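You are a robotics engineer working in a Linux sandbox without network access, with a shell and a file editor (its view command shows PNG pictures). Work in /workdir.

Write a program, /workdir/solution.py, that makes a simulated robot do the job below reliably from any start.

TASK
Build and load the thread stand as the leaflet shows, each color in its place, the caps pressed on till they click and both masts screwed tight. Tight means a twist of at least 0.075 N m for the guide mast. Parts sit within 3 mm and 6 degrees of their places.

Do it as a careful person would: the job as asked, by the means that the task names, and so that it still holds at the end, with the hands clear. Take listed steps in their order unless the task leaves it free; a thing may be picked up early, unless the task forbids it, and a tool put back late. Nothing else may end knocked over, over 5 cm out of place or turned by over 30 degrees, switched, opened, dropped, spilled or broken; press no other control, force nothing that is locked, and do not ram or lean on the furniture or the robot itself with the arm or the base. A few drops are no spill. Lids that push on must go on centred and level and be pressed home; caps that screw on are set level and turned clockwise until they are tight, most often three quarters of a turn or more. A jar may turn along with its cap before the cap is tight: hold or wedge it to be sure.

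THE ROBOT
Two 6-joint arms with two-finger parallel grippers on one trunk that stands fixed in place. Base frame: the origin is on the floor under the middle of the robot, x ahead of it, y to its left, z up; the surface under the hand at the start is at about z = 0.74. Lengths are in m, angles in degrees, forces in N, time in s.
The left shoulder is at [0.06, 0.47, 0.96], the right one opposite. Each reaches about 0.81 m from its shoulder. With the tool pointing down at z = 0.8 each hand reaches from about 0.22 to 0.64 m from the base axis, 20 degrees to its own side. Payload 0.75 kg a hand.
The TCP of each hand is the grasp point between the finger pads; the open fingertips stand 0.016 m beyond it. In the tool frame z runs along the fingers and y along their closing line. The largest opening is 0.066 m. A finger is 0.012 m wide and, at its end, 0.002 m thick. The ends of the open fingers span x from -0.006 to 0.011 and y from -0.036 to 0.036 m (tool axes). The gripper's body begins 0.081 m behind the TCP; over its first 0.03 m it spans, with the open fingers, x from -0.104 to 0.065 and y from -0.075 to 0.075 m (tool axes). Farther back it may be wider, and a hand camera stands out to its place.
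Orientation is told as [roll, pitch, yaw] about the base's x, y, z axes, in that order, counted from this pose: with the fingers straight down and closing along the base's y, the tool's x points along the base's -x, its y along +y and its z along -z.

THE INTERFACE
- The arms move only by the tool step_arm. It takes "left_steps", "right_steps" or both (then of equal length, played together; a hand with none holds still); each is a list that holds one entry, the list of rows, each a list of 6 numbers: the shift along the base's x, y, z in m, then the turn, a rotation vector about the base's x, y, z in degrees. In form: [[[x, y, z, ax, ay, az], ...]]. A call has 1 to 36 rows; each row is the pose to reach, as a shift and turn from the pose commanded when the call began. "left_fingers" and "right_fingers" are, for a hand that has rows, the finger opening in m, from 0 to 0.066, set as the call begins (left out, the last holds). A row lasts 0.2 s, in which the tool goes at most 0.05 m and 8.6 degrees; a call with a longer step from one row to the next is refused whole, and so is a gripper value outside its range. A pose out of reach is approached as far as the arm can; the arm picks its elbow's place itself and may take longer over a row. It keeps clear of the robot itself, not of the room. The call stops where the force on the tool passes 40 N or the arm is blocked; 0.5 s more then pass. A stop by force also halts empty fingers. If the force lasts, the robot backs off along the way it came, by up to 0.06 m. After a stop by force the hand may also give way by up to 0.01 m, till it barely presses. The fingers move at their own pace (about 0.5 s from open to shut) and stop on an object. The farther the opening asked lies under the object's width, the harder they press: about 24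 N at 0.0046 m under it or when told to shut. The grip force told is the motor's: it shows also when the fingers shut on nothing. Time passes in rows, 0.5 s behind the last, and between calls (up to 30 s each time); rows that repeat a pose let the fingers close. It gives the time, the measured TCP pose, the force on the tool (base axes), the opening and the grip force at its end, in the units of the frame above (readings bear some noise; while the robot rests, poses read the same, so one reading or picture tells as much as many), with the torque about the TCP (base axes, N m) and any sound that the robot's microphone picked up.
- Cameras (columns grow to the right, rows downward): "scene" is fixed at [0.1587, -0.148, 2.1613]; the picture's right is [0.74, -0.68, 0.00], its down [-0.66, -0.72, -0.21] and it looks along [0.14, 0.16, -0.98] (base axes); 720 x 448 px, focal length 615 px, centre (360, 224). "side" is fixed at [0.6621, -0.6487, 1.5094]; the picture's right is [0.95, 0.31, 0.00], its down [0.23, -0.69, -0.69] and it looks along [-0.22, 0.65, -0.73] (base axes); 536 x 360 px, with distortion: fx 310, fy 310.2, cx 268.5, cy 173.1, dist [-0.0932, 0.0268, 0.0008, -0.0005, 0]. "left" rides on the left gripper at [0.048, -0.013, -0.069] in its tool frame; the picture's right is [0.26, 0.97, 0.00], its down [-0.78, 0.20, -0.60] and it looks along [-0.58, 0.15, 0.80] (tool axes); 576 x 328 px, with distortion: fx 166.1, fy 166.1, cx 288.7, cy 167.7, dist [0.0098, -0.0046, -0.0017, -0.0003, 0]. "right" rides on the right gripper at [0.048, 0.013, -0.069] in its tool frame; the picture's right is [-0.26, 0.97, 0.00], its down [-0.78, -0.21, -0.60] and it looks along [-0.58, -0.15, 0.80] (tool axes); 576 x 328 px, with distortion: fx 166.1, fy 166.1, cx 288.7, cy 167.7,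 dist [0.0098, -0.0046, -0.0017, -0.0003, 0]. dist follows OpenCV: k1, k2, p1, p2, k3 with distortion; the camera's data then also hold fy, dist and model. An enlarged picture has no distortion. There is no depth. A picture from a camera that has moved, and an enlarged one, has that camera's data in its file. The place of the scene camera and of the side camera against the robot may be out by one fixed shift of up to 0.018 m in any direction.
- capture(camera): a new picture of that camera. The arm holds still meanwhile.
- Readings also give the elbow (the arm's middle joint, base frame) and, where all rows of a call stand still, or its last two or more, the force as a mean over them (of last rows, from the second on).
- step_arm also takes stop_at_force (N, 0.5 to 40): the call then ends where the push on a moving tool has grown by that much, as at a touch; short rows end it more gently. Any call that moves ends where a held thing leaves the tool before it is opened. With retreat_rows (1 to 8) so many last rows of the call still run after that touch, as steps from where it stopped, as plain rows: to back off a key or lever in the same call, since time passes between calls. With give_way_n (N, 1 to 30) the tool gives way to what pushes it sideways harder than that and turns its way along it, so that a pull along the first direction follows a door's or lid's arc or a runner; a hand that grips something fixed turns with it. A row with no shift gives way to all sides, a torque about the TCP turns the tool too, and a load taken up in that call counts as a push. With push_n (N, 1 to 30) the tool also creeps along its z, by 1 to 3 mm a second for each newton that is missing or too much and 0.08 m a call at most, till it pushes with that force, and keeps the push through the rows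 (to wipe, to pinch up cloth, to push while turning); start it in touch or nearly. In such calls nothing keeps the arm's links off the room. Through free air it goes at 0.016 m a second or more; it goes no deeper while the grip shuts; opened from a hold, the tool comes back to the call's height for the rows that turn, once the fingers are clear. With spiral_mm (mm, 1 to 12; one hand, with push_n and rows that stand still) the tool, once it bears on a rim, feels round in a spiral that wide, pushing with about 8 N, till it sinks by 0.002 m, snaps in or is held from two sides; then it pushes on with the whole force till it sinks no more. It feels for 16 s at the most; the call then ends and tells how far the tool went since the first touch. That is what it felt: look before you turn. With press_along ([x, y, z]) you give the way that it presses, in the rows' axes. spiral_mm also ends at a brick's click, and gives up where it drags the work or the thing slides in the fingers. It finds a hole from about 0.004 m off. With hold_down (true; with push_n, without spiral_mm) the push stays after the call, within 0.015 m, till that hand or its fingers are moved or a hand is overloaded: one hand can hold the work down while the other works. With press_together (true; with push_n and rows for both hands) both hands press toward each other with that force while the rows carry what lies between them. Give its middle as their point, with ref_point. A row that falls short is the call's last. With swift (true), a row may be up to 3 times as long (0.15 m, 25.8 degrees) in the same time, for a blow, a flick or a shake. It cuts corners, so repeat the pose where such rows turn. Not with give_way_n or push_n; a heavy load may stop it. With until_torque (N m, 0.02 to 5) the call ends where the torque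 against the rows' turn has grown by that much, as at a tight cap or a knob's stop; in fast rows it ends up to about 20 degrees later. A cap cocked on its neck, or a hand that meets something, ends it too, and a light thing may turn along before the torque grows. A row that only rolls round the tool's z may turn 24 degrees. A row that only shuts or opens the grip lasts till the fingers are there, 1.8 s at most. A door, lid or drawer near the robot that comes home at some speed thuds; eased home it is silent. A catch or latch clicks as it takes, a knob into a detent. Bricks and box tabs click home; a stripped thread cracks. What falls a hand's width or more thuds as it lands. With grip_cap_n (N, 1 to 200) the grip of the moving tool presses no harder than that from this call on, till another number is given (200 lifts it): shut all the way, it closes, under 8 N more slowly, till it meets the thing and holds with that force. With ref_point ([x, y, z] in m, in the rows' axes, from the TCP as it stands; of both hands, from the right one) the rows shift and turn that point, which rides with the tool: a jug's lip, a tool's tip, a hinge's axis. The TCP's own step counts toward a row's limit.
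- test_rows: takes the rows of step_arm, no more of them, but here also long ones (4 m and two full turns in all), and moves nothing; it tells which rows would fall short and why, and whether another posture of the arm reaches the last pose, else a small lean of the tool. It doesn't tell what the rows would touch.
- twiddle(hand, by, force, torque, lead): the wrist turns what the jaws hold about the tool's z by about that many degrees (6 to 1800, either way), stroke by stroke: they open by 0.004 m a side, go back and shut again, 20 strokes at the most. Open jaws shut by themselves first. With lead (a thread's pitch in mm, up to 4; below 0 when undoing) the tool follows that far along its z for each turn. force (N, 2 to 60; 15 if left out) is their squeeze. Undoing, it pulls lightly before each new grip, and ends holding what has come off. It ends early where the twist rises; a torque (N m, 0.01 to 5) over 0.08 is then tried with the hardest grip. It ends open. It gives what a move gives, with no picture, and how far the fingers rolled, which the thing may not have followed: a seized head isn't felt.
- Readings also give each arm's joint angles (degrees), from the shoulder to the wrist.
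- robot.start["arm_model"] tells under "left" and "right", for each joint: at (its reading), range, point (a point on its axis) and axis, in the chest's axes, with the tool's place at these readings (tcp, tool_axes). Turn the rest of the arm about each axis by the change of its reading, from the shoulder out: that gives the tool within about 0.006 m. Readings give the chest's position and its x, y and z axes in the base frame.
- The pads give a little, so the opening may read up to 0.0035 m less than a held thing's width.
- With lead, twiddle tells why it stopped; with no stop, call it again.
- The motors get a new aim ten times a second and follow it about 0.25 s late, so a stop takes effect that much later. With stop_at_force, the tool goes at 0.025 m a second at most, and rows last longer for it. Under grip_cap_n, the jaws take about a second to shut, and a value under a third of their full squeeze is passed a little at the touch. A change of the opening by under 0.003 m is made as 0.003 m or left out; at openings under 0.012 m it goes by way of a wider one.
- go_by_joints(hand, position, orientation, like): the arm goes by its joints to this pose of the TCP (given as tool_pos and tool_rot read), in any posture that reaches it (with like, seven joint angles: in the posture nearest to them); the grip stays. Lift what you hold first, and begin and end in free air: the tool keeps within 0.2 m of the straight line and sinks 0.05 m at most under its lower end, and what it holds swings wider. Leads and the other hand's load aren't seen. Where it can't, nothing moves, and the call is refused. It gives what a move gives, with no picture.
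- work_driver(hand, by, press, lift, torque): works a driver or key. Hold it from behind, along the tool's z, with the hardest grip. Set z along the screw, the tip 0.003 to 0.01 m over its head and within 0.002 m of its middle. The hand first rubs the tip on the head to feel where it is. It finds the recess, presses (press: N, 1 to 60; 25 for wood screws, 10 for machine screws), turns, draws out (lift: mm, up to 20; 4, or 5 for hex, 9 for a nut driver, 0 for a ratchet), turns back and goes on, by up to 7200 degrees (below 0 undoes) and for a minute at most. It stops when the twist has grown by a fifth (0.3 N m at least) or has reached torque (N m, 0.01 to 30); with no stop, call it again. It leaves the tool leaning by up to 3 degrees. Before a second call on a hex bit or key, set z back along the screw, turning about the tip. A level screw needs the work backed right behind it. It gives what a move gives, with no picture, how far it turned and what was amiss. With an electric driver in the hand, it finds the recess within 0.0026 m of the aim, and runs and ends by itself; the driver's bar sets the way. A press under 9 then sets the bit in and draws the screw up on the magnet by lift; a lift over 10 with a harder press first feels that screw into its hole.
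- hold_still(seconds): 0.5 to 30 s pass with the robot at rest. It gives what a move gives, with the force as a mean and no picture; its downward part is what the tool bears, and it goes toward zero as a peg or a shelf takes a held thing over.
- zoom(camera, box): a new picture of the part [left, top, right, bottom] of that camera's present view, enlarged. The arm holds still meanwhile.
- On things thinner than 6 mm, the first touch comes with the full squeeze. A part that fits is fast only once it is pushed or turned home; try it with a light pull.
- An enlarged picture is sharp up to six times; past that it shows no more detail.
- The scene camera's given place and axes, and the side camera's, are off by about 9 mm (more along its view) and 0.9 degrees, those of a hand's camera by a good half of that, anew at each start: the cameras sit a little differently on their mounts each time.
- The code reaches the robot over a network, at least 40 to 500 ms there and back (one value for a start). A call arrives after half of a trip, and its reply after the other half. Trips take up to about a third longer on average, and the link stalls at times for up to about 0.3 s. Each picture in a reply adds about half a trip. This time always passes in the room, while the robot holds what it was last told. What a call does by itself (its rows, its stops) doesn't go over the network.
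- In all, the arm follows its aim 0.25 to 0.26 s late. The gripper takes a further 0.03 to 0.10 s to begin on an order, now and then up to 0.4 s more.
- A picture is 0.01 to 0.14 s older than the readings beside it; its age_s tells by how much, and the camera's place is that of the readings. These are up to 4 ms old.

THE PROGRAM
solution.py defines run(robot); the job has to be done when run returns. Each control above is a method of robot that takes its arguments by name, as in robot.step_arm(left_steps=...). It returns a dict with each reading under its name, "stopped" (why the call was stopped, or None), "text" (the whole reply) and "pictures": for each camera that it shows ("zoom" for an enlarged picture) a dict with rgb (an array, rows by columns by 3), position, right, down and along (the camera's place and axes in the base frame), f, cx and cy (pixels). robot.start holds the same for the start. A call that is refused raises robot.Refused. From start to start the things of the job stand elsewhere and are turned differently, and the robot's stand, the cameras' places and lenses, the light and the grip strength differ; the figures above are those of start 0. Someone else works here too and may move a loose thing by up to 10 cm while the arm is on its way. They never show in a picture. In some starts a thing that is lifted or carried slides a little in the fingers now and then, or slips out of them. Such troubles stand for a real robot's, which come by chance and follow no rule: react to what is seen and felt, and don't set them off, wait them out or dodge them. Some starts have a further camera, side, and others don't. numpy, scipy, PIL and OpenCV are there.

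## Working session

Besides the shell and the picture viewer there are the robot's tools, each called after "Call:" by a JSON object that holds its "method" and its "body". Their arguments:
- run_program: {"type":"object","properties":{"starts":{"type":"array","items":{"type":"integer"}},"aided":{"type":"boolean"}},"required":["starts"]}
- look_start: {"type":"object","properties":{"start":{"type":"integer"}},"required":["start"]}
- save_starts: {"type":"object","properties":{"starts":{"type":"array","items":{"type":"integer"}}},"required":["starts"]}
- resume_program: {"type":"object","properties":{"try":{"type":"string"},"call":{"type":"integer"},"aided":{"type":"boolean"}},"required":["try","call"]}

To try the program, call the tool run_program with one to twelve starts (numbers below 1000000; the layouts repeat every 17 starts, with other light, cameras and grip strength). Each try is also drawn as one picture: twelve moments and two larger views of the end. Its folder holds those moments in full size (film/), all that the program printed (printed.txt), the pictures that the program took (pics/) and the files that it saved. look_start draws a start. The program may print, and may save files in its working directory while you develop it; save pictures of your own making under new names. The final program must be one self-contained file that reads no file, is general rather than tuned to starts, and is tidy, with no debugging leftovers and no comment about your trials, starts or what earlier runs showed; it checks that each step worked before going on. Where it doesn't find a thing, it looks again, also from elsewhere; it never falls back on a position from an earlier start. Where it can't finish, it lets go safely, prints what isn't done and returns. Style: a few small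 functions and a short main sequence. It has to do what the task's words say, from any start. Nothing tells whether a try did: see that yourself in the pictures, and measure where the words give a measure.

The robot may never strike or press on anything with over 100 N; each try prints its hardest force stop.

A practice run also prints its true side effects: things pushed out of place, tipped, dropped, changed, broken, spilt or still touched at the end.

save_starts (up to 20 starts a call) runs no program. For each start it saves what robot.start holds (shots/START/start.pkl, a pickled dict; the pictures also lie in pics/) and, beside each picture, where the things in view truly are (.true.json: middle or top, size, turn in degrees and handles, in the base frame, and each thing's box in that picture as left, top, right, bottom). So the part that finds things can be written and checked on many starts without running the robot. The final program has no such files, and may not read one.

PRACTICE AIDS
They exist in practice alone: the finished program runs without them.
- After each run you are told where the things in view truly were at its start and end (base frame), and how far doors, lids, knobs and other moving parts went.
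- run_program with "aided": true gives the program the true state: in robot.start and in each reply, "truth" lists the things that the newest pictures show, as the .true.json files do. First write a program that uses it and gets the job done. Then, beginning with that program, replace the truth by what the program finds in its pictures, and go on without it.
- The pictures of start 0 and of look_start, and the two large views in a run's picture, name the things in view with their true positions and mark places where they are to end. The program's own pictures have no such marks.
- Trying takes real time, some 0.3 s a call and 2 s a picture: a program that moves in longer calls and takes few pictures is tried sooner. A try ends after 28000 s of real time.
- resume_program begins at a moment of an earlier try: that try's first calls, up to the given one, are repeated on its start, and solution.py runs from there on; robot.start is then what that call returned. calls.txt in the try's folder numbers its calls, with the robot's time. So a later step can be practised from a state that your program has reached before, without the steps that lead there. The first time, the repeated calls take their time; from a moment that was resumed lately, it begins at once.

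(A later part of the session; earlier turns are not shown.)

Call:
{"method": "run_program", "body": {"starts": [45,47,48,50,51,55,56,60]}}

```text
start 45: the program ran to its end; ended at 747 s after 577 calls; force stops 1, the hardest at 42 N; side effects: none; picture: runs/033_start45/film.png
truly, at the start (base frame, m): thread stand base middle [0.478, -0.012, 0.759], turned -89.0 degrees; cone pin middle [0.434, -0.219, 0.791], turned -100.0 degrees; cone seat middle [0.313, 0.318, 0.756], turned -86.0 degrees; thread cone middle [0.409, 0.382, 0.775], turned -174.0 degrees; cone pin middle [0.425, -0.268, 0.791], turned -100.0 degrees; cone seat middle [0.356, 0.081, 0.756], turned -49.0 degrees; thread cone middle [0.437, 0.205, 0.775], turned -92.0 degrees; cone pin middle [0.416, -0.317, 0.791], turned -100.0 degrees; cone seat middle [0.356, 0.205, 0.756], turned 122.0 degrees; thread cone middle [0.501, 0.315, 0.775], turned 166.0 degrees; spool pin middle [0.38, -0.234, 0.784], turned -100.0 degrees; thread reel middle [0.626, 0.375, 0.765], turned -17.0 degrees; spool pin middle [0.371, -0.284, 0.784], turned -100.0 degrees; thread reel middle [0.588, 0.483, 0.765], turned 153.0 degrees; wound bobbin middle [0.3, -0.203, 0.746], turned -169.0 degrees; thread guide middle [0.614, 0.035, 0.756], turned -94.0 degrees
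truly, at the end (base frame, m): thread stand base middle [0.478, -0.012, 0.759], turned -89.0 degrees; cone pin middle [0.511, 0.058, 0.793], turned -59.0 degrees; cone seat middle [0.512, 0.058, 0.778], turned -83.0 degrees; thread cone middle [0.511, 0.058, 0.801], turned 180.0 degrees; cone pin middle [0.513, -0.012, 0.793], turned -44.0 degrees; cone seat middle [0.515, -0.082, 0.778], turned -71.0 degrees; thread cone middle [0.514, -0.013, 0.801], turned -59.0 degrees; cone pin middle [0.515, -0.082, 0.793], turned -100.0 degrees; cone seat middle [0.513, -0.012, 0.778], turned 82.0 degrees; thread cone middle [0.516, -0.081, 0.801], turned 98.0 degrees; spool pin middle [0.373, 0.042, 0.756], turned 22.0 degrees; thread reel middle [0.373, 0.042, 0.756], turned 22.0 degrees; spool pin middle [0.445, -0.083, 0.786], turned -71.0 degrees; thread reel middle [0.445, -0.084, 0.787], turned 137.0 degrees; wound bobbin middle [0.3, -0.203, 0.746], turned -169.0 degrees; thread guide middle [0.614, 0.035, 0.756], turned -94.0 degrees
EXC Failed('the cap could not be put in its place')
Trying again, as the right wrist could not be turned over.
Trying again, as the seat is not where it was.
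Trying again, as the left wrist could not be turned over.
Trying again, as the left wrist could not be turned over.
Trying again, as the left wrist could not be turned over.
Trying again, as the right wrist could not be turned over.
Trying again, as the right hand was stopped: stopped in row 11 (right hand): the force on the tool passed its
Trying again, as the cap is not where it was.
Trying again, as the cap is not where it was.
Trying again, as the cap is not where it was.
Trying again, as the cap is not where it was.
Trying again, as the cap is not where it was.
Trying again, as the cap is not where it was.
Trying again, as the cap is not where it was.
Trying again, as the cap is not where it was.
<run_path>.Failed: the cap could not be put in its place
real time 1017 s, cpu 149 s, calls 495

start 47: the program ran to its end; ended at 947 s after 536 calls; force stops 1, the hardest at 46 N; side effects: none; picture: runs/033_start47/film.png
truly, at the start (base frame, m): thread stand base middle [0.519, -0.019, 0.759], turned -91.0 degrees; cone pin middle [0.446, -0.289, 0.791], turned -99.0 degrees; cone seat middle [0.378, 0.105, 0.756], turned -80.0 degrees; thread cone middle [0.537, 0.362, 0.775], turned 11.0 degrees; cone pin middle [0.438, -0.338, 0.791], turned -99.0 degrees; cone seat middle [0.376, 0.35, 0.756], turned -9.0 degrees; thread cone middle [0.358, 0.268, 0.775], turned 167.0 degrees; cone pin middle [0.43, -0.388, 0.791], turned -99.0 degrees; cone seat middle [0.439, 0.219, 0.756], turned 163.0 degrees; thread cone middle [0.363, -0.017, 0.775], turned 65.0 degrees; spool pin middle [0.393, -0.306, 0.784], turned -99.0 degrees; thread reel middle [0.681, 0.153, 0.765], turned 76.0 degrees; spool pin middle [0.385, -0.355, 0.784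], turned -99.0 degrees; thread reel middle [0.599, 0.224, 0.765], turned 152.0 degrees; wound bobbin middle [0.398, -0.489, 0.746], turned 124.0 degrees; thread guide middle [0.647, -0.118, 0.756], turned -86.0 degrees
truly, at the end (base frame, m): thread stand base middle [0.519, -0.019, 0.759], turned -91.0 degrees; cone pin middle [0.555, 0.051, 0.793], turned -56.0 degrees; cone seat middle [0.552, -0.089, 0.778], turned -103.0 degrees; thread cone middle [0.556, 0.05, 0.801], turned 10.0 degrees; cone pin middle [0.554, -0.02, 0.793], turned -52.0 degrees; cone seat middle [0.555, 0.051, 0.778], turned -27.0 degrees; thread cone middle [0.554, -0.021, 0.801], turned -157.0 degrees; cone pin middle [0.552, -0.089, 0.793], turned -45.0 degrees; cone seat middle [0.554, -0.02, 0.778], turned -128.0 degrees; thread cone middle [0.553, -0.09, 0.801], turned 46.0 degrees; spool pin middle [0.485, 0.052, 0.786], turned -60.0 degrees; thread reel middle [0.485, 0.052, 0.787], turned 94.0 degrees; spool pin middle [0.468, -0.101, 0.778], turned -41.0 degrees; thread reel middle [0.464, -0.105, 0.778], turned 139.0 degrees; wound bobbin middle [0.398, -0.489, 0.746], turned 124.0 degrees; thread guide middle [0.647, -0.118, 0.756], turned -86.0 degrees
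EXC Failed('the cap could not be put in its place')
Trying again, as the right wrist could not be turned over.
Trying again, as the left wrist could not be turned over.
Trying again, as the right wrist could not be turned over.
Trying again, as the right hand was stopped: stopped in row 11 (right hand): the force on the tool passed its
Trying again, as the cap is not where it was.
Trying again, as the cap is not where it was.
Trying again, as the cap is not where it was.
Trying again, as the cap is not where it was.
Trying again, as the cap is not where it was.
Trying again, as the cap is not where it was.
Trying again, as the cap is not where it was.
Trying again, as the cap is not where it was.
<run_path>.Failed: the cap could not be put in its place
real time 1220 s, cpu 176 s, calls 495

start 48: the program ran to its end; ended at 138 s after 94 calls; force stops 0; side effects: none; picture: runs/033_start48/film.png
truly, at the start (base frame, m): thread stand base middle [0.509, -0.17, 0.759], turned -86.0 degrees; cone pin middle [0.55, -0.37, 0.791], turned -90.0 degrees; cone seat middle [0.515, 0.088, 0.756], turned -167.0 degrees; thread cone middle [0.579, 0.201, 0.775], turned 46.0 degrees; cone pin middle [0.55, -0.42, 0.791], turned -90.0 degrees; cone seat middle [0.382, 0.015, 0.756], turned 73.0 degrees; thread cone middle [0.622, 0.125, 0.775], turned 114.0 degrees; cone pin middle [0.55, -0.47, 0.791], turned -90.0 degrees; cone seat middle [0.402, 0.134, 0.756], turned 57.0 degrees; thread cone middle [0.397, 0.288, 0.775], turned -129.0 degrees; spool pin middle [0.5, -0.395, 0.784], turned -90.0 degrees; thread reel middle [0.618, 0.021, 0.765], turned 77.0 degrees; spool pin middle [0.5, -0.445, 0.784], turned -90.0 degrees; thread reel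 middle [0.421, 0.205, 0.765], turned 20.0 degrees; wound bobbin middle [0.648, -0.374, 0.746], turned -146.0 degrees; thread guide middle [0.697, -0.132, 0.756], turned -99.0 degrees
truly, at the end (base frame, m): thread stand base middle [0.509, -0.17, 0.759], turned -86.0 degrees; cone pin middle [0.55, -0.37, 0.791], turned -90.0 degrees; cone seat middle [0.515, 0.088, 0.756], turned -167.0 degrees; thread cone middle [0.579, 0.201, 0.775], turned 46.0 degrees; cone pin middle [0.55, -0.42, 0.791], turned -90.0 degrees; cone seat middle [0.382, 0.015, 0.756], turned 73.0 degrees; thread cone middle [0.622, 0.125, 0.775], turned 114.0 degrees; cone pin middle [0.55, -0.47, 0.791], turned -90.0 degrees; cone seat middle [0.402, 0.134, 0.756], turned 57.0 degrees; thread cone middle [0.397, 0.288, 0.775], turned -129.0 degrees; spool pin middle [0.5, -0.395, 0.784], turned -90.0 degrees; thread reel middle [0.618, 0.021, 0.765], turned 77.0 degrees; spool pin middle [0.5, -0.445, 0.784], turned -90.0 degrees; thread reel middle [0.421, 0.205, 0.765], turned 20.0 degrees; wound bobbin middle [0.648, -0.374, 0.746], turned -146.0 degrees; thread guide middle [0.697, -0.132, 0.756], turned -99.0 degrees
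EXC Failed('the mast was not found')
<run_path>.Failed: the mast was not found
real time 224 s, cpu 56 s, calls 94

start 50: the program ran to its end; ended at 1558 s after 996 calls; force stops 0; side effects: none; picture: runs/033_start50/film.png
truly, at the start (base frame, m): thread stand base middle [0.525, -0.12, 0.759], turned -91.0 degrees; cone pin middle [0.553, -0.352, 0.791], turned -84.0 degrees; cone seat middle [0.384, 0.344, 0.756], turned -126.0 degrees; thread cone middle [0.583, 0.13, 0.775], turned -82.0 degrees; cone pin middle [0.559, -0.401, 0.791], turned -84.0 degrees; cone seat middle [0.335, 0.127, 0.756], turned 81.0 degrees; thread cone middle [0.513, 0.204, 0.775], turned 149.0 degrees; cone pin middle [0.564, -0.451, 0.791], turned -84.0 degrees; cone seat middle [0.428, 0.192, 0.756], turned 44.0 degrees; thread cone middle [0.405, 0.08, 0.775], turned 159.0 degrees; spool pin middle [0.506, -0.382, 0.784], turned -84.0 degrees; thread reel middle [0.558, 0.327, 0.765], turned -50.0 degrees; spool pin middle [0.512, -0.432, 0.784], turned -84.0 degrees; thread reel middle [0.398, -0.167, 0.765], turned 79.0 degrees; wound bobbin middle [0.419, -0.438, 0.746], turned -112.0 degrees; thread guide middle [0.66, -0.068, 0.756], turned -86.0 degrees
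truly, at the end (base frame, m): thread stand base middle [0.517, -0.114, 0.759], turned -88.0 degrees; cone pin middle [0.55, -0.044, 0.793], turned -38.0 degrees; cone seat middle [0.55, -0.044, 0.778], turned -124.0 degrees; thread cone middle [0.55, -0.044, 0.801], turned -119.0 degrees; cone pin middle [0.552, -0.113, 0.793], turned -32.0 degrees; cone seat middle [0.555, -0.184, 0.778], turned 19.0 degrees; thread cone middle [0.551, -0.113, 0.801], turned 95.0 degrees; cone pin middle [0.555, -0.183, 0.793], turned -43.0 degrees; cone seat middle [0.552, -0.113, 0.778], turned -26.0 degrees; thread cone middle [0.555, -0.184, 0.801], turned 121.0 degrees; spool pin middle [0.479, -0.046, 0.786], turned -9.0 degrees; thread reel middle [0.48, -0.046, 0.787], turned -109.0 degrees; spool pin middle [0.484, -0.185, 0.786], turned -69.0 degrees; thread reel middle [0.485, -0.186, 0.787], turned 69.0 degrees; wound bobbin middle [0.482, -0.116, 0.768], turned -152.0 degrees; thread guide middle [0.552, -0.113, 0.927], turned -88.0 degrees
Trying again, as the left wrist could not be turned over.
Trying again, as the left wrist could not be turned over.
Trying again, as the right wrist could not be turned over.
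Trying again, as the bobbin does not sit in its place.
CK masts call 508
Trying again, as the left wrist could not be turned over.
CK guide call 917
real time 2541 s, cpu 201 s, calls 946

start 51: the program ran to its end; ended at 786 s after 469 calls; force stops 1, the hardest at 45 N; side effects: none; picture: runs/033_start51/film.png
truly, at the start (base frame, m): thread stand base middle [0.468, 0.061, 0.759], turned -84.0 degrees; cone pin middle [0.533, -0.159, 0.791], turned -104.0 degrees; cone seat middle [0.414, 0.306, 0.756], turned 6.0 degrees; thread cone middle [0.564, 0.338, 0.775], turned 146.0 degrees; cone pin middle [0.521, -0.208, 0.791], turned -104.0 degrees; cone seat middle [0.321, 0.059, 0.756], turned 83.0 degrees; thread cone middle [0.699, 0.26, 0.775], turned 0.0 degrees; cone pin middle [0.508, -0.256, 0.791], turned -104.0 degrees; cone seat middle [0.337, 0.381, 0.756], turned 1.0 degrees; thread cone middle [0.427, 0.394, 0.775], turned 168.0 degrees; spool pin middle [0.478, -0.171, 0.784], turned -104.0 degrees; thread reel middle [0.464, 0.493, 0.765], turned 62.0 degrees; spool pin middle [0.466, -0.22, 0.784], turned -104.0 degrees; thread reel middle [0.347, 0.48, 0.765], turned -19.0 degrees; wound bobbin middle [0.484, -0.37, 0.746], turned 80.0 degrees; thread guide middle [0.64, 0.046, 0.756], turned -89.0 degrees
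truly, at the end (base frame, m): thread stand base middle [0.469, 0.062, 0.759], turned -84.0 degrees; cone pin middle [0.497, 0.135, 0.793], turned -55.0 degrees; cone seat middle [0.504, 0.065, 0.778], turned -26.0 degrees; thread cone middle [0.496, 0.133, 0.801], turned 128.0 degrees; cone pin middle [0.504, 0.066, 0.793], turned -38.0 degrees; cone seat middle [0.512, -0.004, 0.778], turned 92.0 degrees; thread cone middle [0.505, 0.065, 0.801], turned 6.0 degrees; cone pin middle [0.512, -0.004, 0.793], turned -98.0 degrees; cone seat middle [0.497, 0.134, 0.778], turned -87.0 degrees; thread cone middle [0.513, -0.004, 0.801], turned 81.0 degrees; spool pin middle [0.442, 0.355, 0.754], turned 171.0 degrees; thread reel middle [0.44, 0.313, 0.756], turned -2.0 degrees; spool pin middle [0.442, -0.011, 0.786], turned -108.0 degrees; thread reel middle [0.442, -0.011, 0.787], turned -48.0 degrees; wound bobbin middle [0.484, -0.37, 0.746], turned 80.0 degrees; thread guide middle [0.64, 0.046, 0.756], turned -89.0 degrees
EXC Failed('the cap could not be put in its place')
Trying again, as the left wrist could not be turned over.
Trying again, as the left wrist could not be turned over.
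Trying again, as the right hand was stopped: stopped in row 3 (right hand): the force on the tool passed its l
Trying again, as the cap is not where it was.
Trying again, as the cap is not where it was.
Trying again, as the cap is not where it was.
Trying again, as the cap is not where it was.
Trying again, as the cap is not where it was.
Trying again, as the cap is not where it was.
Trying again, as the cap is not where it was.
Trying again, as the cap is not where it was.
<run_path>.Failed: the cap could not be put in its place
real time 1011 s, cpu 145 s, calls 442

start 55: the program ran to its end; ended at 1302 s after 752 calls; force stops 0; side effects: none; picture: runs/033_start55/film.png
truly, at the start (base frame, m): thread stand base middle [0.475, -0.008, 0.759], turned 89.0 degrees; cone pin middle [0.503, -0.231, 0.791], turned -95.0 degrees; cone seat middle [0.324, -0.126, 0.756], turned 158.0 degrees; thread cone middle [0.35, 0.432, 0.775], turned -129.0 degrees; cone pin middle [0.498, -0.28, 0.791], turned -95.0 degrees; cone seat middle [0.56, 0.476, 0.756], turned -155.0 degrees; thread cone middle [0.515, 0.274, 0.775], turned -5.0 degrees; cone pin middle [0.494, -0.33, 0.791], turned -95.0 degrees; cone seat middle [0.302, 0.201, 0.756], turned -23.0 degrees; thread cone middle [0.386, 0.29, 0.775], turned -9.0 degrees; spool pin middle [0.451, -0.251, 0.784], turned -95.0 degrees; thread reel middle [0.581, 0.391, 0.765], turned -177.0 degrees; spool pin middle [0.447, -0.301, 0.784], turned -95.0 degrees; thread reel middle [0.584, 0.18, 0.765], turned -104.0 degrees; wound bobbin middle [0.675, -0.215, 0.746], turned 77.0 degrees; thread guide middle [0.617, -0.019, 0.756], turned -80.0 degrees
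truly, at the end (base frame, m): thread stand base middle [0.467, -0.006, 0.759], turned 90.0 degrees; cone pin middle [0.432, 0.064, 0.793], turned -37.0 degrees; cone seat middle [0.433, -0.076, 0.778], turned 162.0 degrees; thread cone middle [0.433, -0.077, 0.801], turned -159.0 degrees; cone pin middle [0.433, -0.007, 0.793], turned -47.0 degrees; cone seat middle [0.433, 0.063, 0.778], turned 161.0 degrees; thread cone middle [0.434, -0.007, 0.801], turned -63.0 degrees; cone pin middle [0.433, -0.076, 0.793], turned -60.0 degrees; cone seat middle [0.433, -0.007, 0.778], turned 29.0 degrees; thread cone middle [0.433, 0.063, 0.801], turned -40.0 degrees; spool pin middle [0.503, 0.064, 0.786], turned -17.0 degrees; thread reel middle [0.503, -0.076, 0.787], turned 126.0 degrees; spool pin middle [0.502, -0.076, 0.786], turned -91.0 degrees; thread reel middle [0.503, 0.064, 0.787], turned -100.0 degrees; wound bobbin middle [0.502, -0.006, 0.768], turned 89.0 degrees; thread guide middle [0.432, -0.006, 0.927], turned -90.0 degrees
Trying again, as the left wrist could not be turned over.
CK masts call 402
CK guide call 676
Trying again, as the guide does not sit in its place.
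real time 2168 s, cpu 169 s, calls 732

start 56: the program ran to its end; ended at 294 s after 238 calls; force stops 0; side effects: ts seat is still touched; picture: runs/033_start56/film.png
truly, at the start (base frame, m): thread stand base middle [0.47, -0.112, 0.759], turned -90.0 degrees; cone pin middle [0.49, -0.344, 0.791], turned -92.0 degrees; cone seat middle [0.389, 0.142, 0.756], turned -122.0 degrees; thread cone middle [0.651, 0.109, 0.775], turned 107.0 degrees; cone pin middle [0.489, -0.394, 0.791], turned -92.0 degrees; cone seat middle [0.351, 0.22, 0.756], turned 94.0 degrees; thread cone middle [0.499, 0.18, 0.775], turned 117.0 degrees; cone pin middle [0.487, -0.444, 0.791], turned -92.0 degrees; cone seat middle [0.565, 0.304, 0.756], turned 52.0 degrees; thread cone middle [0.467, 0.095, 0.775], turned 151.0 degrees; spool pin middle [0.44, -0.367, 0.784], turned -92.0 degrees; thread reel middle [0.312, 0.357, 0.765], turned 6.0 degrees; spool pin middle [0.438, -0.417, 0.784], turned -92.0 degrees; thread reel middle [0.615, 0.206, 0.765], turned 52.0 degrees; wound bobbin middle [0.686, -0.35, 0.746], turned 55.0 degrees; thread guide middle [0.616, -0.084, 0.756], turned -105.0 degrees
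truly, at the end (base frame, m): thread stand base middle [0.47, -0.112, 0.759], turned -90.0 degrees; cone pin middle [0.506, -0.043, 0.793], turned -45.0 degrees; cone seat middle [0.504, -0.185, 0.893], turned 171.0 degrees; thread cone middle [0.651, 0.109, 0.775], turned 107.0 degrees; cone pin middle [0.505, -0.113, 0.793], turned -42.0 degrees; cone seat middle [0.351, 0.22, 0.756], turned 94.0 degrees; thread cone middle [0.499, 0.18, 0.775], turned 117.0 degrees; cone pin middle [0.505, -0.182, 0.793], turned -52.0 degrees; cone seat middle [0.565, 0.304, 0.756], turned 52.0 degrees; thread cone middle [0.467, 0.095, 0.775], turned 151.0 degrees; spool pin middle [0.438, -0.366, 0.784], turned -92.0 degrees; thread reel middle [0.312, 0.357, 0.765], turned 6.0 degrees; spool pin middle [0.436, -0.416, 0.784], turned -92.0 degrees; thread reel middle [0.615, 0.206, 0.765], turned 52.0 degrees; wound bobbin middle [0.686, -0.35, 0.746], turned 55.0 degrees; thread guide middle [0.616, -0.084, 0.756], turned -105.0 degrees
EXC Failed('the seat could not be put in its place')
Trying again, as the right wrist could not be turned over.
Trying again, as the right wrist could not be turned over.
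Trying again, as the seat or its place is not where it was.
Trying again, as the right wrist could not be turned over.
Trying again, as the right wrist could not be turned over.
Trying again, as the seat or its place is not where it was.
Trying again, as the seat or its place is not where it was.
Trying again, as the seat or its place is not where it was.
Trying again, as the seat or its place is not where it was.
<run_path>.Failed: the seat could not be put in its place
real time 421 s, cpu 77 s, calls 210

start 60: the program ran to its end; ended at 891 s after 611 calls; force stops 0; side effects: none; picture: runs/033_start60/film.png
truly, at the start (base frame, m): thread stand base middle [0.476, -0.072, 0.759], turned -93.0 degrees; cone pin middle [0.5, -0.27, 0.791], turned -90.0 degrees; cone seat middle [0.374, 0.132, 0.756], turned 113.0 degrees; thread cone middle [0.512, 0.203, 0.775], turned 17.0 degrees; cone pin middle [0.5, -0.32, 0.791], turned -90.0 degrees; cone seat middle [0.338, 0.296, 0.756], turned 121.0 degrees; thread cone middle [0.359, 0.38, 0.775], turned 17.0 degrees; cone pin middle [0.5, -0.37, 0.791], turned -90.0 degrees; cone seat middle [0.63, 0.297, 0.756], turned -163.0 degrees; thread cone middle [0.421, 0.225, 0.775], turned -41.0 degrees; spool pin middle [0.45, -0.295, 0.784], turned -90.0 degrees; thread reel middle [0.323, 0.201, 0.765], turned 3.0 degrees; spool pin middle [0.45, -0.345, 0.784], turned -90.0 degrees; thread reel middle [0.45, 0.314, 0.765], turned 121.0 degrees; wound bobbin middle [0.335, -0.292, 0.746], turned 152.0 degrees; thread guide middle [0.62, -0.11, 0.756], turned -94.0 degrees
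truly, at the end (base frame, m): thread stand base middle [0.475, -0.072, 0.759], turned -93.0 degrees; cone pin middle [0.515, -0.004, 0.793], turned -54.0 degrees; cone seat middle [0.506, -0.144, 0.778], turned 38.0 degrees; thread cone middle [0.515, -0.005, 0.801], turned 45.0 degrees; cone pin middle [0.51, -0.074, 0.793], turned -47.0 degrees; cone seat middle [0.515, -0.004, 0.778], turned 65.0 degrees; thread cone middle [0.51, -0.075, 0.801], turned -62.0 degrees; cone pin middle [0.506, -0.144, 0.793], turned -51.0 degrees; cone seat middle [0.51, -0.074, 0.778], turned 164.0 degrees; thread cone middle [0.507, -0.144, 0.801], turned -82.0 degrees; spool pin middle [0.444, 0.0, 0.786], turned -40.0 degrees; thread reel middle [0.444, 0.0, 0.787], turned -40.0 degrees; spool pin middle [0.436, -0.139, 0.786], turned -84.0 degrees; thread reel middle [0.436, -0.14, 0.787], turned 89.0 degrees; wound bobbin middle [0.44, -0.07, 0.768], turned 95.0 degrees; thread guide middle [0.62, -0.11, 0.756], turned -94.0 degrees
EXC Failed('the bobbin could not be put in its place')
Trying again, as the left wrist could not be turned over.
Trying again, as the left wrist could not be turned over.
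Trying again, as the blue cone is not where it was.
Trying again, as the left wrist could not be turned over.
Trying again, as the bobbin does not sit in its place.
Trying again, as the bobbin does not sit in its place.
Trying again, as the bobbin does not sit in its place.
Trying again, as the bobbin does not sit in its place.
Trying again, as the bobbin does not sit in its place.
<run_path>.Failed: the bobbin could not be put in its place
real time 1219 s, cpu 158 s, calls 565
```

```bash
cd /workdir; for s in 45 47 51 50; do echo == $s; awk '/== leg cap/{f=1} /== leg bobbin/{f=0} f' runs/033_start$s/trace.txt | grep -v " s [a-z_]* n" | cut -c1-200 | head -42; done
```

```text
== 45
#376 == leg cap right cost 1.1 goal  t590
   see 326 #379 r cap n246 sh 0.90 sur 2.5 d[1.0 0.0 -2.2] r[0.2 -0.1 -0.1]
   see 327 #381 r cap n285 sh 0.87 sur 1.1 d[0.3 -0.0 -0.6] r[0.1 0.1 1.0]
#382 at [-0.2 0.1 -0.1]
#383 grip cap 15.3
   see 328 #385 r cap n248 sh 0.92 sur 0.7 d[-1.5 -0.1 -0.4] r[-0.0 0.2 -0.4]
#385 == leg cap right cost 0.4 goal held t610
   see 329 #387 r base n45 sh 0.94 sur 0.4 d[0.2 0.3 0.4] r[0.0 -0.0 -0.0]
   see 330 #387 r spool_pin n39 sh 0.56 sur 0.3 d[-0.0 -0.1 -0.2] r[0.4 0.1 -0.0]
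   see 331 #387 r reel n100 sh 0.80 sur 0.6 d[0.2 0.3 0.5] r[0.2 -0.1 -0.0]
   see 332 #387 r cap n148 sh 0.88 sur 0.3 d[-0.2 -0.0 -0.2] r[0.1 -0.1 -0.9]
   see 333 #389 r base n39 sh 1.00 sur 0.6 d[-0.6 0.1 0.3] r[0.0 -0.0 -0.0]
   see 334 #389 r spool_pin n22 sh 0.85 sur 0.1 d[0.0 0.0 0.1] r[0.1 0.1 0.0]
   see 335 #389 r reel n113 sh 0.94 sur 1.0 d[0.1 0.6 0.4] r[0.4 -0.0 -0.0]
   see 336 #389 r cap n193 sh 0.90 sur 0.1 d[-0.0 0.0 -0.1] r[0.0 -0.2 -0.1]
#389 over [0.5 0.3 21.4]
#390 read [-0.1 0.7 2.3] [2.1 3.0 3.4]
   see 337 #391 r base n31 sh 1.00 sur 0.1 d[-0.2 0.2 0.0] r[0.0 0.0 -0.0]
   see 338 #391 r spool_pin n0 sh 0.00 sur 0.0 d[0.0 0.0 0.0] r[0.0 0.0 0.0]
   see 339 #391 r reel n95 sh 0.99 sur 0.7 d[0.2 0.4 0.4] r[-0.1 0.0 0.0]
   see 340 #391 r cap n250 sh 0.90 sur 0.3 d[-0.0 -0.0 -0.0] r[-0.0 -0.0 0.4]
#391 seen [0.1 0.7 2.2] entry 11
#392 press 10  [3.8 5.1 15.0]
#393 press 14  [8.6 11.9 18.7]
#394 press 18  [4.6 6.3 22.9]
#395 press 22  [9.9 13.1 28.1]
#396 press 26  [8.2 9.7 34.0]
#397 press 30  [2.1 4.7 8.2]
#398 TEXT ['stops so far: 1, the hardest at 42 N', 'stopped in row 11 (right hand): the force on the tool passed its limit at 42 N (the readings are from after the stop); the commanded pose is now the
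   drive #398 r t638 slack [ 0.29  5.48  2.4  -0.05  2.86  0.86] err [ 0.12  4.38  2.   -0.25  2.61  0.66] F [-2.7 -3.8 1.1] w 13.7 stopped in row 11 (right hand): the force on the tool passed its lim
Trying again, as the right hand was stopped: stopped in row 11 (right hand): the force on the tool passed its limit at 42 N (the readings are from after the stop); the commanded pose is now the measur
#399 TEXT ['stops so far: 1, the hardest at 42 N']
#400 TEXT ['stops so far: 1, the hardest at 42 N']
#409 == leg cap left cost 0.9 goal  t644
#410 TEXT ['stops so far: 1, the hardest at 42 N']
   see 349 #411 l cap n280 sh 0.04 sur 2.6 d[-0.1 1.3 5.1] r[-0.4 0.3 0.1] MOVED 7
Trying again, as the cap is not where it was.
#412 TEXT ['stops so far: 1, the hardest at 42 N']
#421 == leg cap left cost 0.9 goal  t658
#422 TEXT ['stops so far: 1, the hardest at 42 N']
   see 358 #423 l cap n288 sh 0.06 sur 3.6 d[-1.0 1.6 6.6] r[-0.4 -1.0 0.0] MOVED 14
Trying again, as the cap is not where it was.
== 47
#351 == leg cap right cost 1.4 goal  t679
   see 284 #354 r cap n267 sh 0.83 sur 2.0 d[0.5 1.3 -1.7] r[0.1 -0.0 -0.1]
   see 285 #356 r cap n290 sh 0.81 sur 0.3 d[-0.1 0.1 -0.1] r[0.0 0.0 0.2]
#357 at [-0.3 -1.1 -0.2]
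#358 grip cap 14.9
   see 286 #360 r cap n259 sh 0.86 sur 0.5 d[-0.7 -0.7 -0.1] r[-0.2 -0.0 -0.4]
#360 == leg cap right cost 0.6 goal held t702
   see 287 #362 r base n55 sh 0.95 sur 1.5 d[0.7 0.3 1.4] r[0.1 -0.2 0.0]
   see 288 #362 r spool_pin n39 sh 0.59 sur 0.6 d[0.0 0.1 -1.0] r[-0.5 0.4 0.0]
   see 289 #362 r reel n101 sh 0.86 sur 1.0 d[0.5 0.4 0.4] r[-0.0 -0.5 -0.0]
   see 290 #362 r cap n154 sh 0.86 sur 0.4 d[-0.2 -0.1 -0.2] r[0.1 -0.1 -0.7]
   see 291 #364 r base n36 sh 0.98 sur 0.6 d[-1.5 -0.7 -0.3] r[-0.0 0.0 -0.3]
   see 292 #364 r spool_pin n24 sh 0.65 sur 0.6 d[0.1 0.0 -0.0] r[0.2 1.1 0.0]
   see 293 #364 r reel n114 sh 0.94 sur 0.9 d[0.4 0.3 -0.3] r[0.1 -0.3 -0.0]
   see 294 #364 r cap n199 sh 0.85 sur 0.3 d[-0.0 0.0 -0.0] r[0.1 -0.1 -0.4]
#364 over [2.0 -0.5 21.0]
   see 295 #366 r base n36 sh 0.98 sur 0.2 d[-0.5 -0.0 -0.1] r[-0.0 0.0 -0.1]
   see 296 #366 r spool_pin n24 sh 0.37 sur 1.1 d[-0.2 -0.0 0.2] r[0.2 -2.1 -0.0] MOVED 13
   see 297 #366 r reel n115 sh 0.97 sur 0.5 d[0.3 0.1 -0.3] r[0.1 -0.3 -0.0]
   see 298 #366 r cap n207 sh 0.85 sur 0.4 d[-0.0 0.0 0.0] r[0.1 0.0 -0.1]
#366 over [0.6 -0.7 17.8]
#367 read [-0.5 -0.8 0.4] [-4.1 -4.2 3.0]
   see 299 #368 r base n33 sh 1.00 sur 0.4 d[1.1 0.7 0.0] r[0.0 -0.0 0.0]
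   see 300 #368 r spool_pin n0 sh 0.00 sur 0.0 d[0.0 0.0 0.0] r[0.0 0.0 0.0]
   see 301 #368 r reel n68 sh 1.00 sur 1.5 d[0.5 0.6 0.9] r[-0.8 1.6 -0.0] MOVED 5
   see 302 #368 r cap n254 sh 0.85 sur 0.3 d[0.0 0.0 0.0] r[0.0 0.0 0.0]
#368 seen [-0.7 -0.8 0.1] entry 11
#369 TEXT ['heard: snap']
#369 press 10 snap [8.4 10.8 13.2]
   see 303 #373 r base n86 sh 0.97 sur 0.6 d[-1.6 -0.4 -0.2] r[-0.0 0.1 -0.1]
   see 304 #373 r spool_pin n0 sh 0.00 sur 0.0 d[0.0 0.0 0.0] r[0.0 0.0 0.0]
   see 305 #373 r reel n57 sh 0.98 sur 0.8 d[0.0 -0.3 -0.5] r[0.6 -1.2 0.0]
   see 306 #373 r cap n216 sh 0.78 sur 1.6 d[-0.6 -0.7 -2.3] r[0.5 -0.3 0.0]
#373 left cap [-0.1 0.1 -0.9] tilt [-0.1 0.1]
#373 == leg cap right cost 1.0 goal  t725
   see 307 #375 r cap n272 sh 0.88 sur 1.6 d[0.4 1.3 -1.2] r[0.2 0.0 -0.2]
   see 308 #377 r cap n294 sh 0.84 sur 0.7 d[0.2 0.3 -0.3] r[0.1 0.0 0.4]
#378 at [-1.5 -0.4 -1.1]
#379 grip cap 15.4
   see 309 #381 r cap n258 sh 0.86 sur 0.2 d[-0.1 0.0 0.0] r[0.2 0.0 -0.0]
#381 == leg cap right cost 0.4 goal held t743
   see 310 #383 r base n138 sh 0.89 sur 0.6 d[-0.1 0.1 0.6] r[0.0 -0.1 0.0]
== 51
#324 == leg cap right cost 2.4 goal  t602
   see 260 #327 r cap n249 sh 0.82 sur 1.9 d[0.5 0.8 -1.9] r[0.1 -0.0 -0.2]
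   see 261 #329 r cap n293 sh 0.82 sur 0.6 d[-0.2 0.1 -0.2] r[0.1 0.1 0.5]
#330 at [-0.4 -0.9 0.3]
#331 grip cap 15.8
   see 262 #333 r cap n272 sh 0.89 sur 1.1 d[-2.3 -0.9 -0.2] r[0.0 0.0 -0.8]
#333 == leg cap right cost 0.7 goal held t623
   see 263 #335 r base n73 sh 0.87 sur 0.2 d[-0.2 -0.1 0.0] r[-0.0 0.0 -0.2]
   see 264 #335 r spool_pin n40 sh 0.54 sur 0.3 d[0.0 -0.0 -0.7] r[-0.1 0.0 0.0]
   see 265 #335 r reel n79 sh 0.83 sur 0.6 d[0.0 -0.2 1.0] r[0.4 -0.1 -0.0]
   see 266 #335 r cap n137 sh 0.80 sur 0.5 d[-0.6 -0.3 -0.2] r[-0.2 0.3 -0.1]
   see 267 #337 r base n54 sh 0.89 sur 0.4 d[0.8 1.2 0.1] r[0.0 0.0 0.1]
   see 268 #337 r spool_pin n28 sh 0.67 sur 0.6 d[0.1 -0.0 -0.8] r[0.0 0.8 -0.0]
   see 269 #337 r reel n121 sh 0.93 sur 0.6 d[0.0 0.3 0.5] r[0.4 0.0 0.0]
   see 270 #337 r cap n191 sh 0.86 sur 0.3 d[-0.2 -0.1 -0.1] r[-0.1 0.0 0.4]
#337 over [0.8 -0.7 22.6]
#338 read [-0.4 -1.0 0.6] [-5.2 -8.5 4.3]
   see 271 #339 r base n22 sh 1.00 sur 0.2 d[-0.0 -0.7 -0.0] r[-0.0 0.0 -0.2]
   see 272 #339 r spool_pin n0 sh 0.00 sur 0.0 d[0.0 0.0 0.0] r[0.0 0.0 0.0]
   see 273 #339 r reel n99 sh 0.97 sur 1.9 d[-1.0 0.5 0.2] r[-0.4 0.0 0.0]
   see 274 #339 r cap n253 sh 0.83 sur 0.4 d[-0.1 -0.1 -0.0] r[-0.1 0.0 0.5]
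#339 seen [-0.7 -0.2 1.0] entry 11
#340 press 10  [3.1 8.0 14.2]
#341 press 14  [-0.7 -1.2 20.8]
#342 press 18  [8.4 16.1 24.3]
#343 press 22  [9.1 17.3 30.4]
#344 press 26  [2.1 6.1 36.9]
#345 TEXT ['stops so far: 1, the hardest at 45 N', 'stopped in row 3 (right hand): the force on the tool passed its limit at 45 N (the readings are from after the stop); the commanded pose is now the 
   drive #345 r t651 slack [-0.2   3.66  2.82 -0.18  4.94  0.09] err [-0.03  2.56  2.42  0.02  4.69 -0.11] F [-1.1 0.1 -3.9] w 0.0 stopped in row 3 (right hand): the force on the tool passed its limit
Trying again, as the right hand was stopped: stopped in row 3 (right hand): the force on the tool passed its limit at 45 N (the readings are from after the stop); the commanded pose is now the measure
#346 TEXT ['stops so far: 1, the hardest at 45 N']
#347 TEXT ['stops so far: 1, the hardest at 45 N']
#356 == leg cap left cost 1.0 goal  t657
#357 TEXT ['stops so far: 1, the hardest at 45 N']
   see 283 #358 l cap n279 sh 0.06 sur 4.4 d[-1.3 1.6 8.6] r[0.8 -0.9 -0.0] MOVED 28
Trying again, as the cap is not where it was.
#359 TEXT ['stops so far: 1, the hardest at 45 N']
#368 == leg cap left cost 1.0 goal  t674
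#369 TEXT ['stops so far: 1, the hardest at 45 N']
   see 292 #370 l cap n281 sh 0.05 sur 4.8 d[-1.8 -3.0 2.7] r[3.4 -2.9 -0.3] MOVED 30
Trying again, as the cap is not where it was.
#371 TEXT ['stops so far: 1, the hardest at 45 N']
== 50
#369 == leg cap right cost 1.3 goal  t591
   see 273 #374 r cap n254 sh 0.88 sur 1.3 d[0.2 -0.1 -0.9] r[0.1 -0.1 0.0]
   see 274 #376 r cap n287 sh 0.84 sur 1.0 d[0.1 -0.1 -0.4] r[0.0 -0.1 -0.2]
#377 at [0.4 -1.3 -0.2]
#378 grip cap 14.7
   see 275 #380 r cap n252 sh 0.93 sur 0.5 d[-0.5 -0.8 -0.1] r[0.3 0.0 -0.4]
#380 == leg cap right cost 0.6 goal held t613
#381 refused [38.5 24.0 101.0 -49.6 11.1 47.3]
#381 refused [39.7 24.9 99.0 -46.7 13.4 46.4]
#381 refused [40.9 25.9 97.0 -43.8 15.7 45.5]
#381 refused [42.0 26.9 94.9 -40.9 18.0 44.7]
#381 refused [43.2 27.8 92.9 -38.0 20.3 43.8]
#381 refused [44.3 28.8 90.8 -35.1 22.6 42.9]
#381 refused [45.5 29.7 88.8 -32.2 24.9 42.0]
#381 refused [46.7 30.7 86.7 -29.3 27.1 41.1]
#381 refused [47.8 31.7 84.7 -26.4 29.4 40.3]
#381 refused [49.0 32.6 82.7 -23.5 31.7 39.4]
#381 refused [49.0 32.6 82.7 -23.5 31.7 39.4]
Trying again, as the right wrist could not be turned over.
#393 == leg cap right cost 0.6 goal held t623
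   see 284 #395 r base n86 sh 0.86 sur 0.8 d[-0.4 0.2 0.4] r[-0.0 -0.1 -0.2]
   see 285 #395 r spool_pin n41 sh 0.71 sur 0.2 d[0.0 -0.1 -0.2] r[0.3 -0.0 -0.0]
   see 286 #395 r reel n118 sh 0.90 sur 0.8 d[-0.2 0.4 0.3] r[0.3 -0.2 0.0]
   see 287 #395 r cap n149 sh 0.90 sur 0.2 d[-0.0 -0.1 -0.1] r[0.1 -0.1 -0.8]
   see 288 #397 r base n52 sh 0.99 sur 0.3 d[0.4 0.5 -0.1] r[-0.0 0.0 0.1]
   see 289 #397 r spool_pin n5 sh 0.00 sur 0.6 d[0.1 -0.0 -0.6] r[1.0 0.3 0.0]
   see 290 #397 r reel n122 sh 0.94 sur 0.7 d[0.1 0.4 -0.1] r[0.4 -0.2 0.0]
   see 291 #397 r cap n178 sh 0.89 sur 0.0 d[-0.0 -0.1 -0.0] r[-0.0 0.0 -0.0]
#397 over [0.9 1.8 19.0]
   see 292 #399 r base n60 sh 0.95 sur 0.6 d[1.5 0.7 -0.1] r[-0.1 -0.0 0.0]
   see 293 #399 r spool_pin n4 sh 0.00 sur 0.6 d[-0.0 0.0 -0.8] r[-0.5 -0.6 -0.0]
   see 294 #399 r reel n121 sh 0.94 sur 0.8 d[-0.0 0.5 0.3] r[0.4 -0.1 0.0]
   see 295 #399 r cap n187 sh 0.90 sur 0.3 d[-0.0 -0.0 0.0] r[0.0 0.0 0.4]
#399 over [-0.2 -0.7 16.3]
#400 read [-1.2 1.9 0.7] [-1.4 -2.0 2.9]
   see 296 #401 r base n39 sh 1.00 sur 0.2 d[0.2 0.5 0.0] r[0.0 -0.0 -0.0]
   see 297 #401 r spool_pin n0 sh 0.00 sur 0.0 d[0.0 0.0 0.0] r[0.0 0.0 0.0]
   see 298 #401 r reel n76 sh 1.00 sur 3.1 d[1.7 -0.1 0.7] r[-1.1 0.6 0.0] MOVED 24
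   see 299 #401 r cap n243 sh 0.91 sur 0.0 d[-0.0 -0.0 0.0] r[-0.0 0.0 0.0]
#401 seen [-1.1 1.6 0.5] entry 11
#402 TEXT ['heard: snap']
#402 press 10 snap [6.1 6.0 12.5]
```

```bash
cd /workdir && grep -h -B4 "wrist could not" runs/033_start*/trace.txt | grep -v "see \|^--" | cut -c1-260 | head -70
```

```text
#48 refused [50.4 44.9 63.5 -0.0 24.2 6.4]
#48 refused [50.6 45.8 61.9 -3.0 25.7 8.6]
#48 refused [50.7 46.7 60.2 -5.9 27.1 10.8]
#48 refused [50.7 46.7 60.2 -5.9 27.1 10.8]
Trying again, as the right wrist could not be turned over.
#172 refused [-35.3 32.4 79.9 -19.3 35.4 31.2]
#172 refused [-36.0 33.2 78.0 -22.3 37.2 33.3]
#172 refused [-36.7 34.1 76.0 -25.3 39.0 35.4]
#172 refused [-36.7 34.1 76.0 -25.3 39.0 35.4]
Trying again, as the left wrist could not be turned over.
#205 refused [-46.3 50.5 45.1 -18.1 40.2 14.1]
#205 refused [-47.0 51.7 42.2 -15.2 42.7 12.4]
#205 refused [-47.7 52.8 39.2 -12.3 45.2 10.7]
#205 refused [-47.7 52.8 39.2 -12.3 45.2 10.7]
Trying again, as the left wrist could not be turned over.
#259 refused [-37.3 29.8 79.4 -6.6 35.6 8.4]
#259 refused [-38.3 30.5 77.5 -9.6 37.2 10.8]
#259 refused [-39.3 31.2 75.6 -12.5 38.8 13.2]
#259 refused [-39.3 31.2 75.6 -12.5 38.8 13.2]
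Trying again, as the left wrist could not be turned over.
#297 refused [54.3 40.6 70.5 5.9 29.0 -0.8]
#297 refused [54.4 41.4 69.1 2.9 30.6 1.2]
#297 refused [54.5 42.2 67.7 -0.1 32.2 3.2]
#297 refused [54.5 42.2 67.7 -0.1 32.2 3.2]
Trying again, as the right wrist could not be turned over.
#71 refused [43.7 41.8 68.7 -7.1 27.1 8.1]
#71 refused [44.0 42.8 67.0 -10.1 28.5 10.4]
#71 refused [44.3 43.8 65.3 -13.0 29.9 12.7]
#71 refused [44.3 43.8 65.3 -13.0 29.9 12.7]
Trying again, as the right wrist could not be turned over.
#168 refused [-37.5 37.6 70.6 4.4 34.4 -6.8]
#168 refused [-38.7 38.9 67.6 1.4 36.5 -5.0]
#168 refused [-39.9 40.2 64.6 -1.5 38.7 -3.2]
#168 refused [-39.9 40.2 64.6 -1.5 38.7 -3.2]
Trying again, as the left wrist could not be turned over.
#271 refused [49.8 42.9 70.2 8.4 24.0 -11.8]
#271 refused [50.2 44.3 67.5 5.4 25.8 -10.1]
#271 refused [50.5 45.8 64.9 2.4 27.7 -8.4]
#271 refused [50.5 45.8 64.9 2.4 27.7 -8.4]
Trying again, as the right wrist could not be turned over.
#258 refused [-47.3 50.4 48.8 1.3 29.1 -1.2]
#258 refused [-47.4 50.7 47.9 4.3 30.6 -3.8]
#258 refused [-47.5 51.0 47.0 7.3 32.0 -6.3]
#258 refused [-47.5 51.0 47.0 7.3 32.0 -6.3]
Trying again, as the left wrist could not be turned over.
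#345 refused [-50.4 43.3 64.1 1.2 29.0 -1.7]
#345 refused [-51.1 43.6 62.9 4.1 30.6 -3.9]
#345 refused [-51.8 44.0 61.6 7.1 32.2 -6.0]
#345 refused [-51.8 44.0 61.6 7.1 32.2 -6.0]
Trying again, as the left wrist could not be turned over.
#381 refused [46.7 30.7 86.7 -29.3 27.1 41.1]
#381 refused [47.8 31.7 84.7 -26.4 29.4 40.3]
#381 refused [49.0 32.6 82.7 -23.5 31.7 39.4]
#381 refused [49.0 32.6 82.7 -23.5 31.7 39.4]
Trying again, as the right wrist could not be turned over.
#560 refused [-40.1 34.2 98.7 -28.4 -16.7 19.4]
#560 refused [-40.3 34.3 98.9 -28.4 -18.3 22.4]
#560 refused [-40.5 34.5 99.1 -28.4 -19.8 25.4]
#560 refused [-40.5 34.5 99.1 -28.4 -19.8 25.4]
Trying again, as the left wrist could not be turned over.
#173 refused [-40.7 36.0 71.8 -28.7 32.4 35.1]
#173 refused [-41.4 37.3 68.9 -25.9 34.9 34.1]
#173 refused [-42.0 38.6 66.0 -23.1 37.5 33.1]
#173 refused [-42.0 38.6 66.0 -23.1 37.5 33.1]
Trying again, as the left wrist could not be turned over.
#283 refused [-47.2 30.5 80.8 10.9 33.4 -13.0]
#283 refused [-49.8 32.1 77.9 8.0 35.5 -11.4]
#283 refused [-52.3 33.7 75.0 5.0 37.7 -9.8]
#283 refused [-52.3 33.7 75.0 5.0 37.7 -9.8]
Trying again, as the left wrist could not be turned over.
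```

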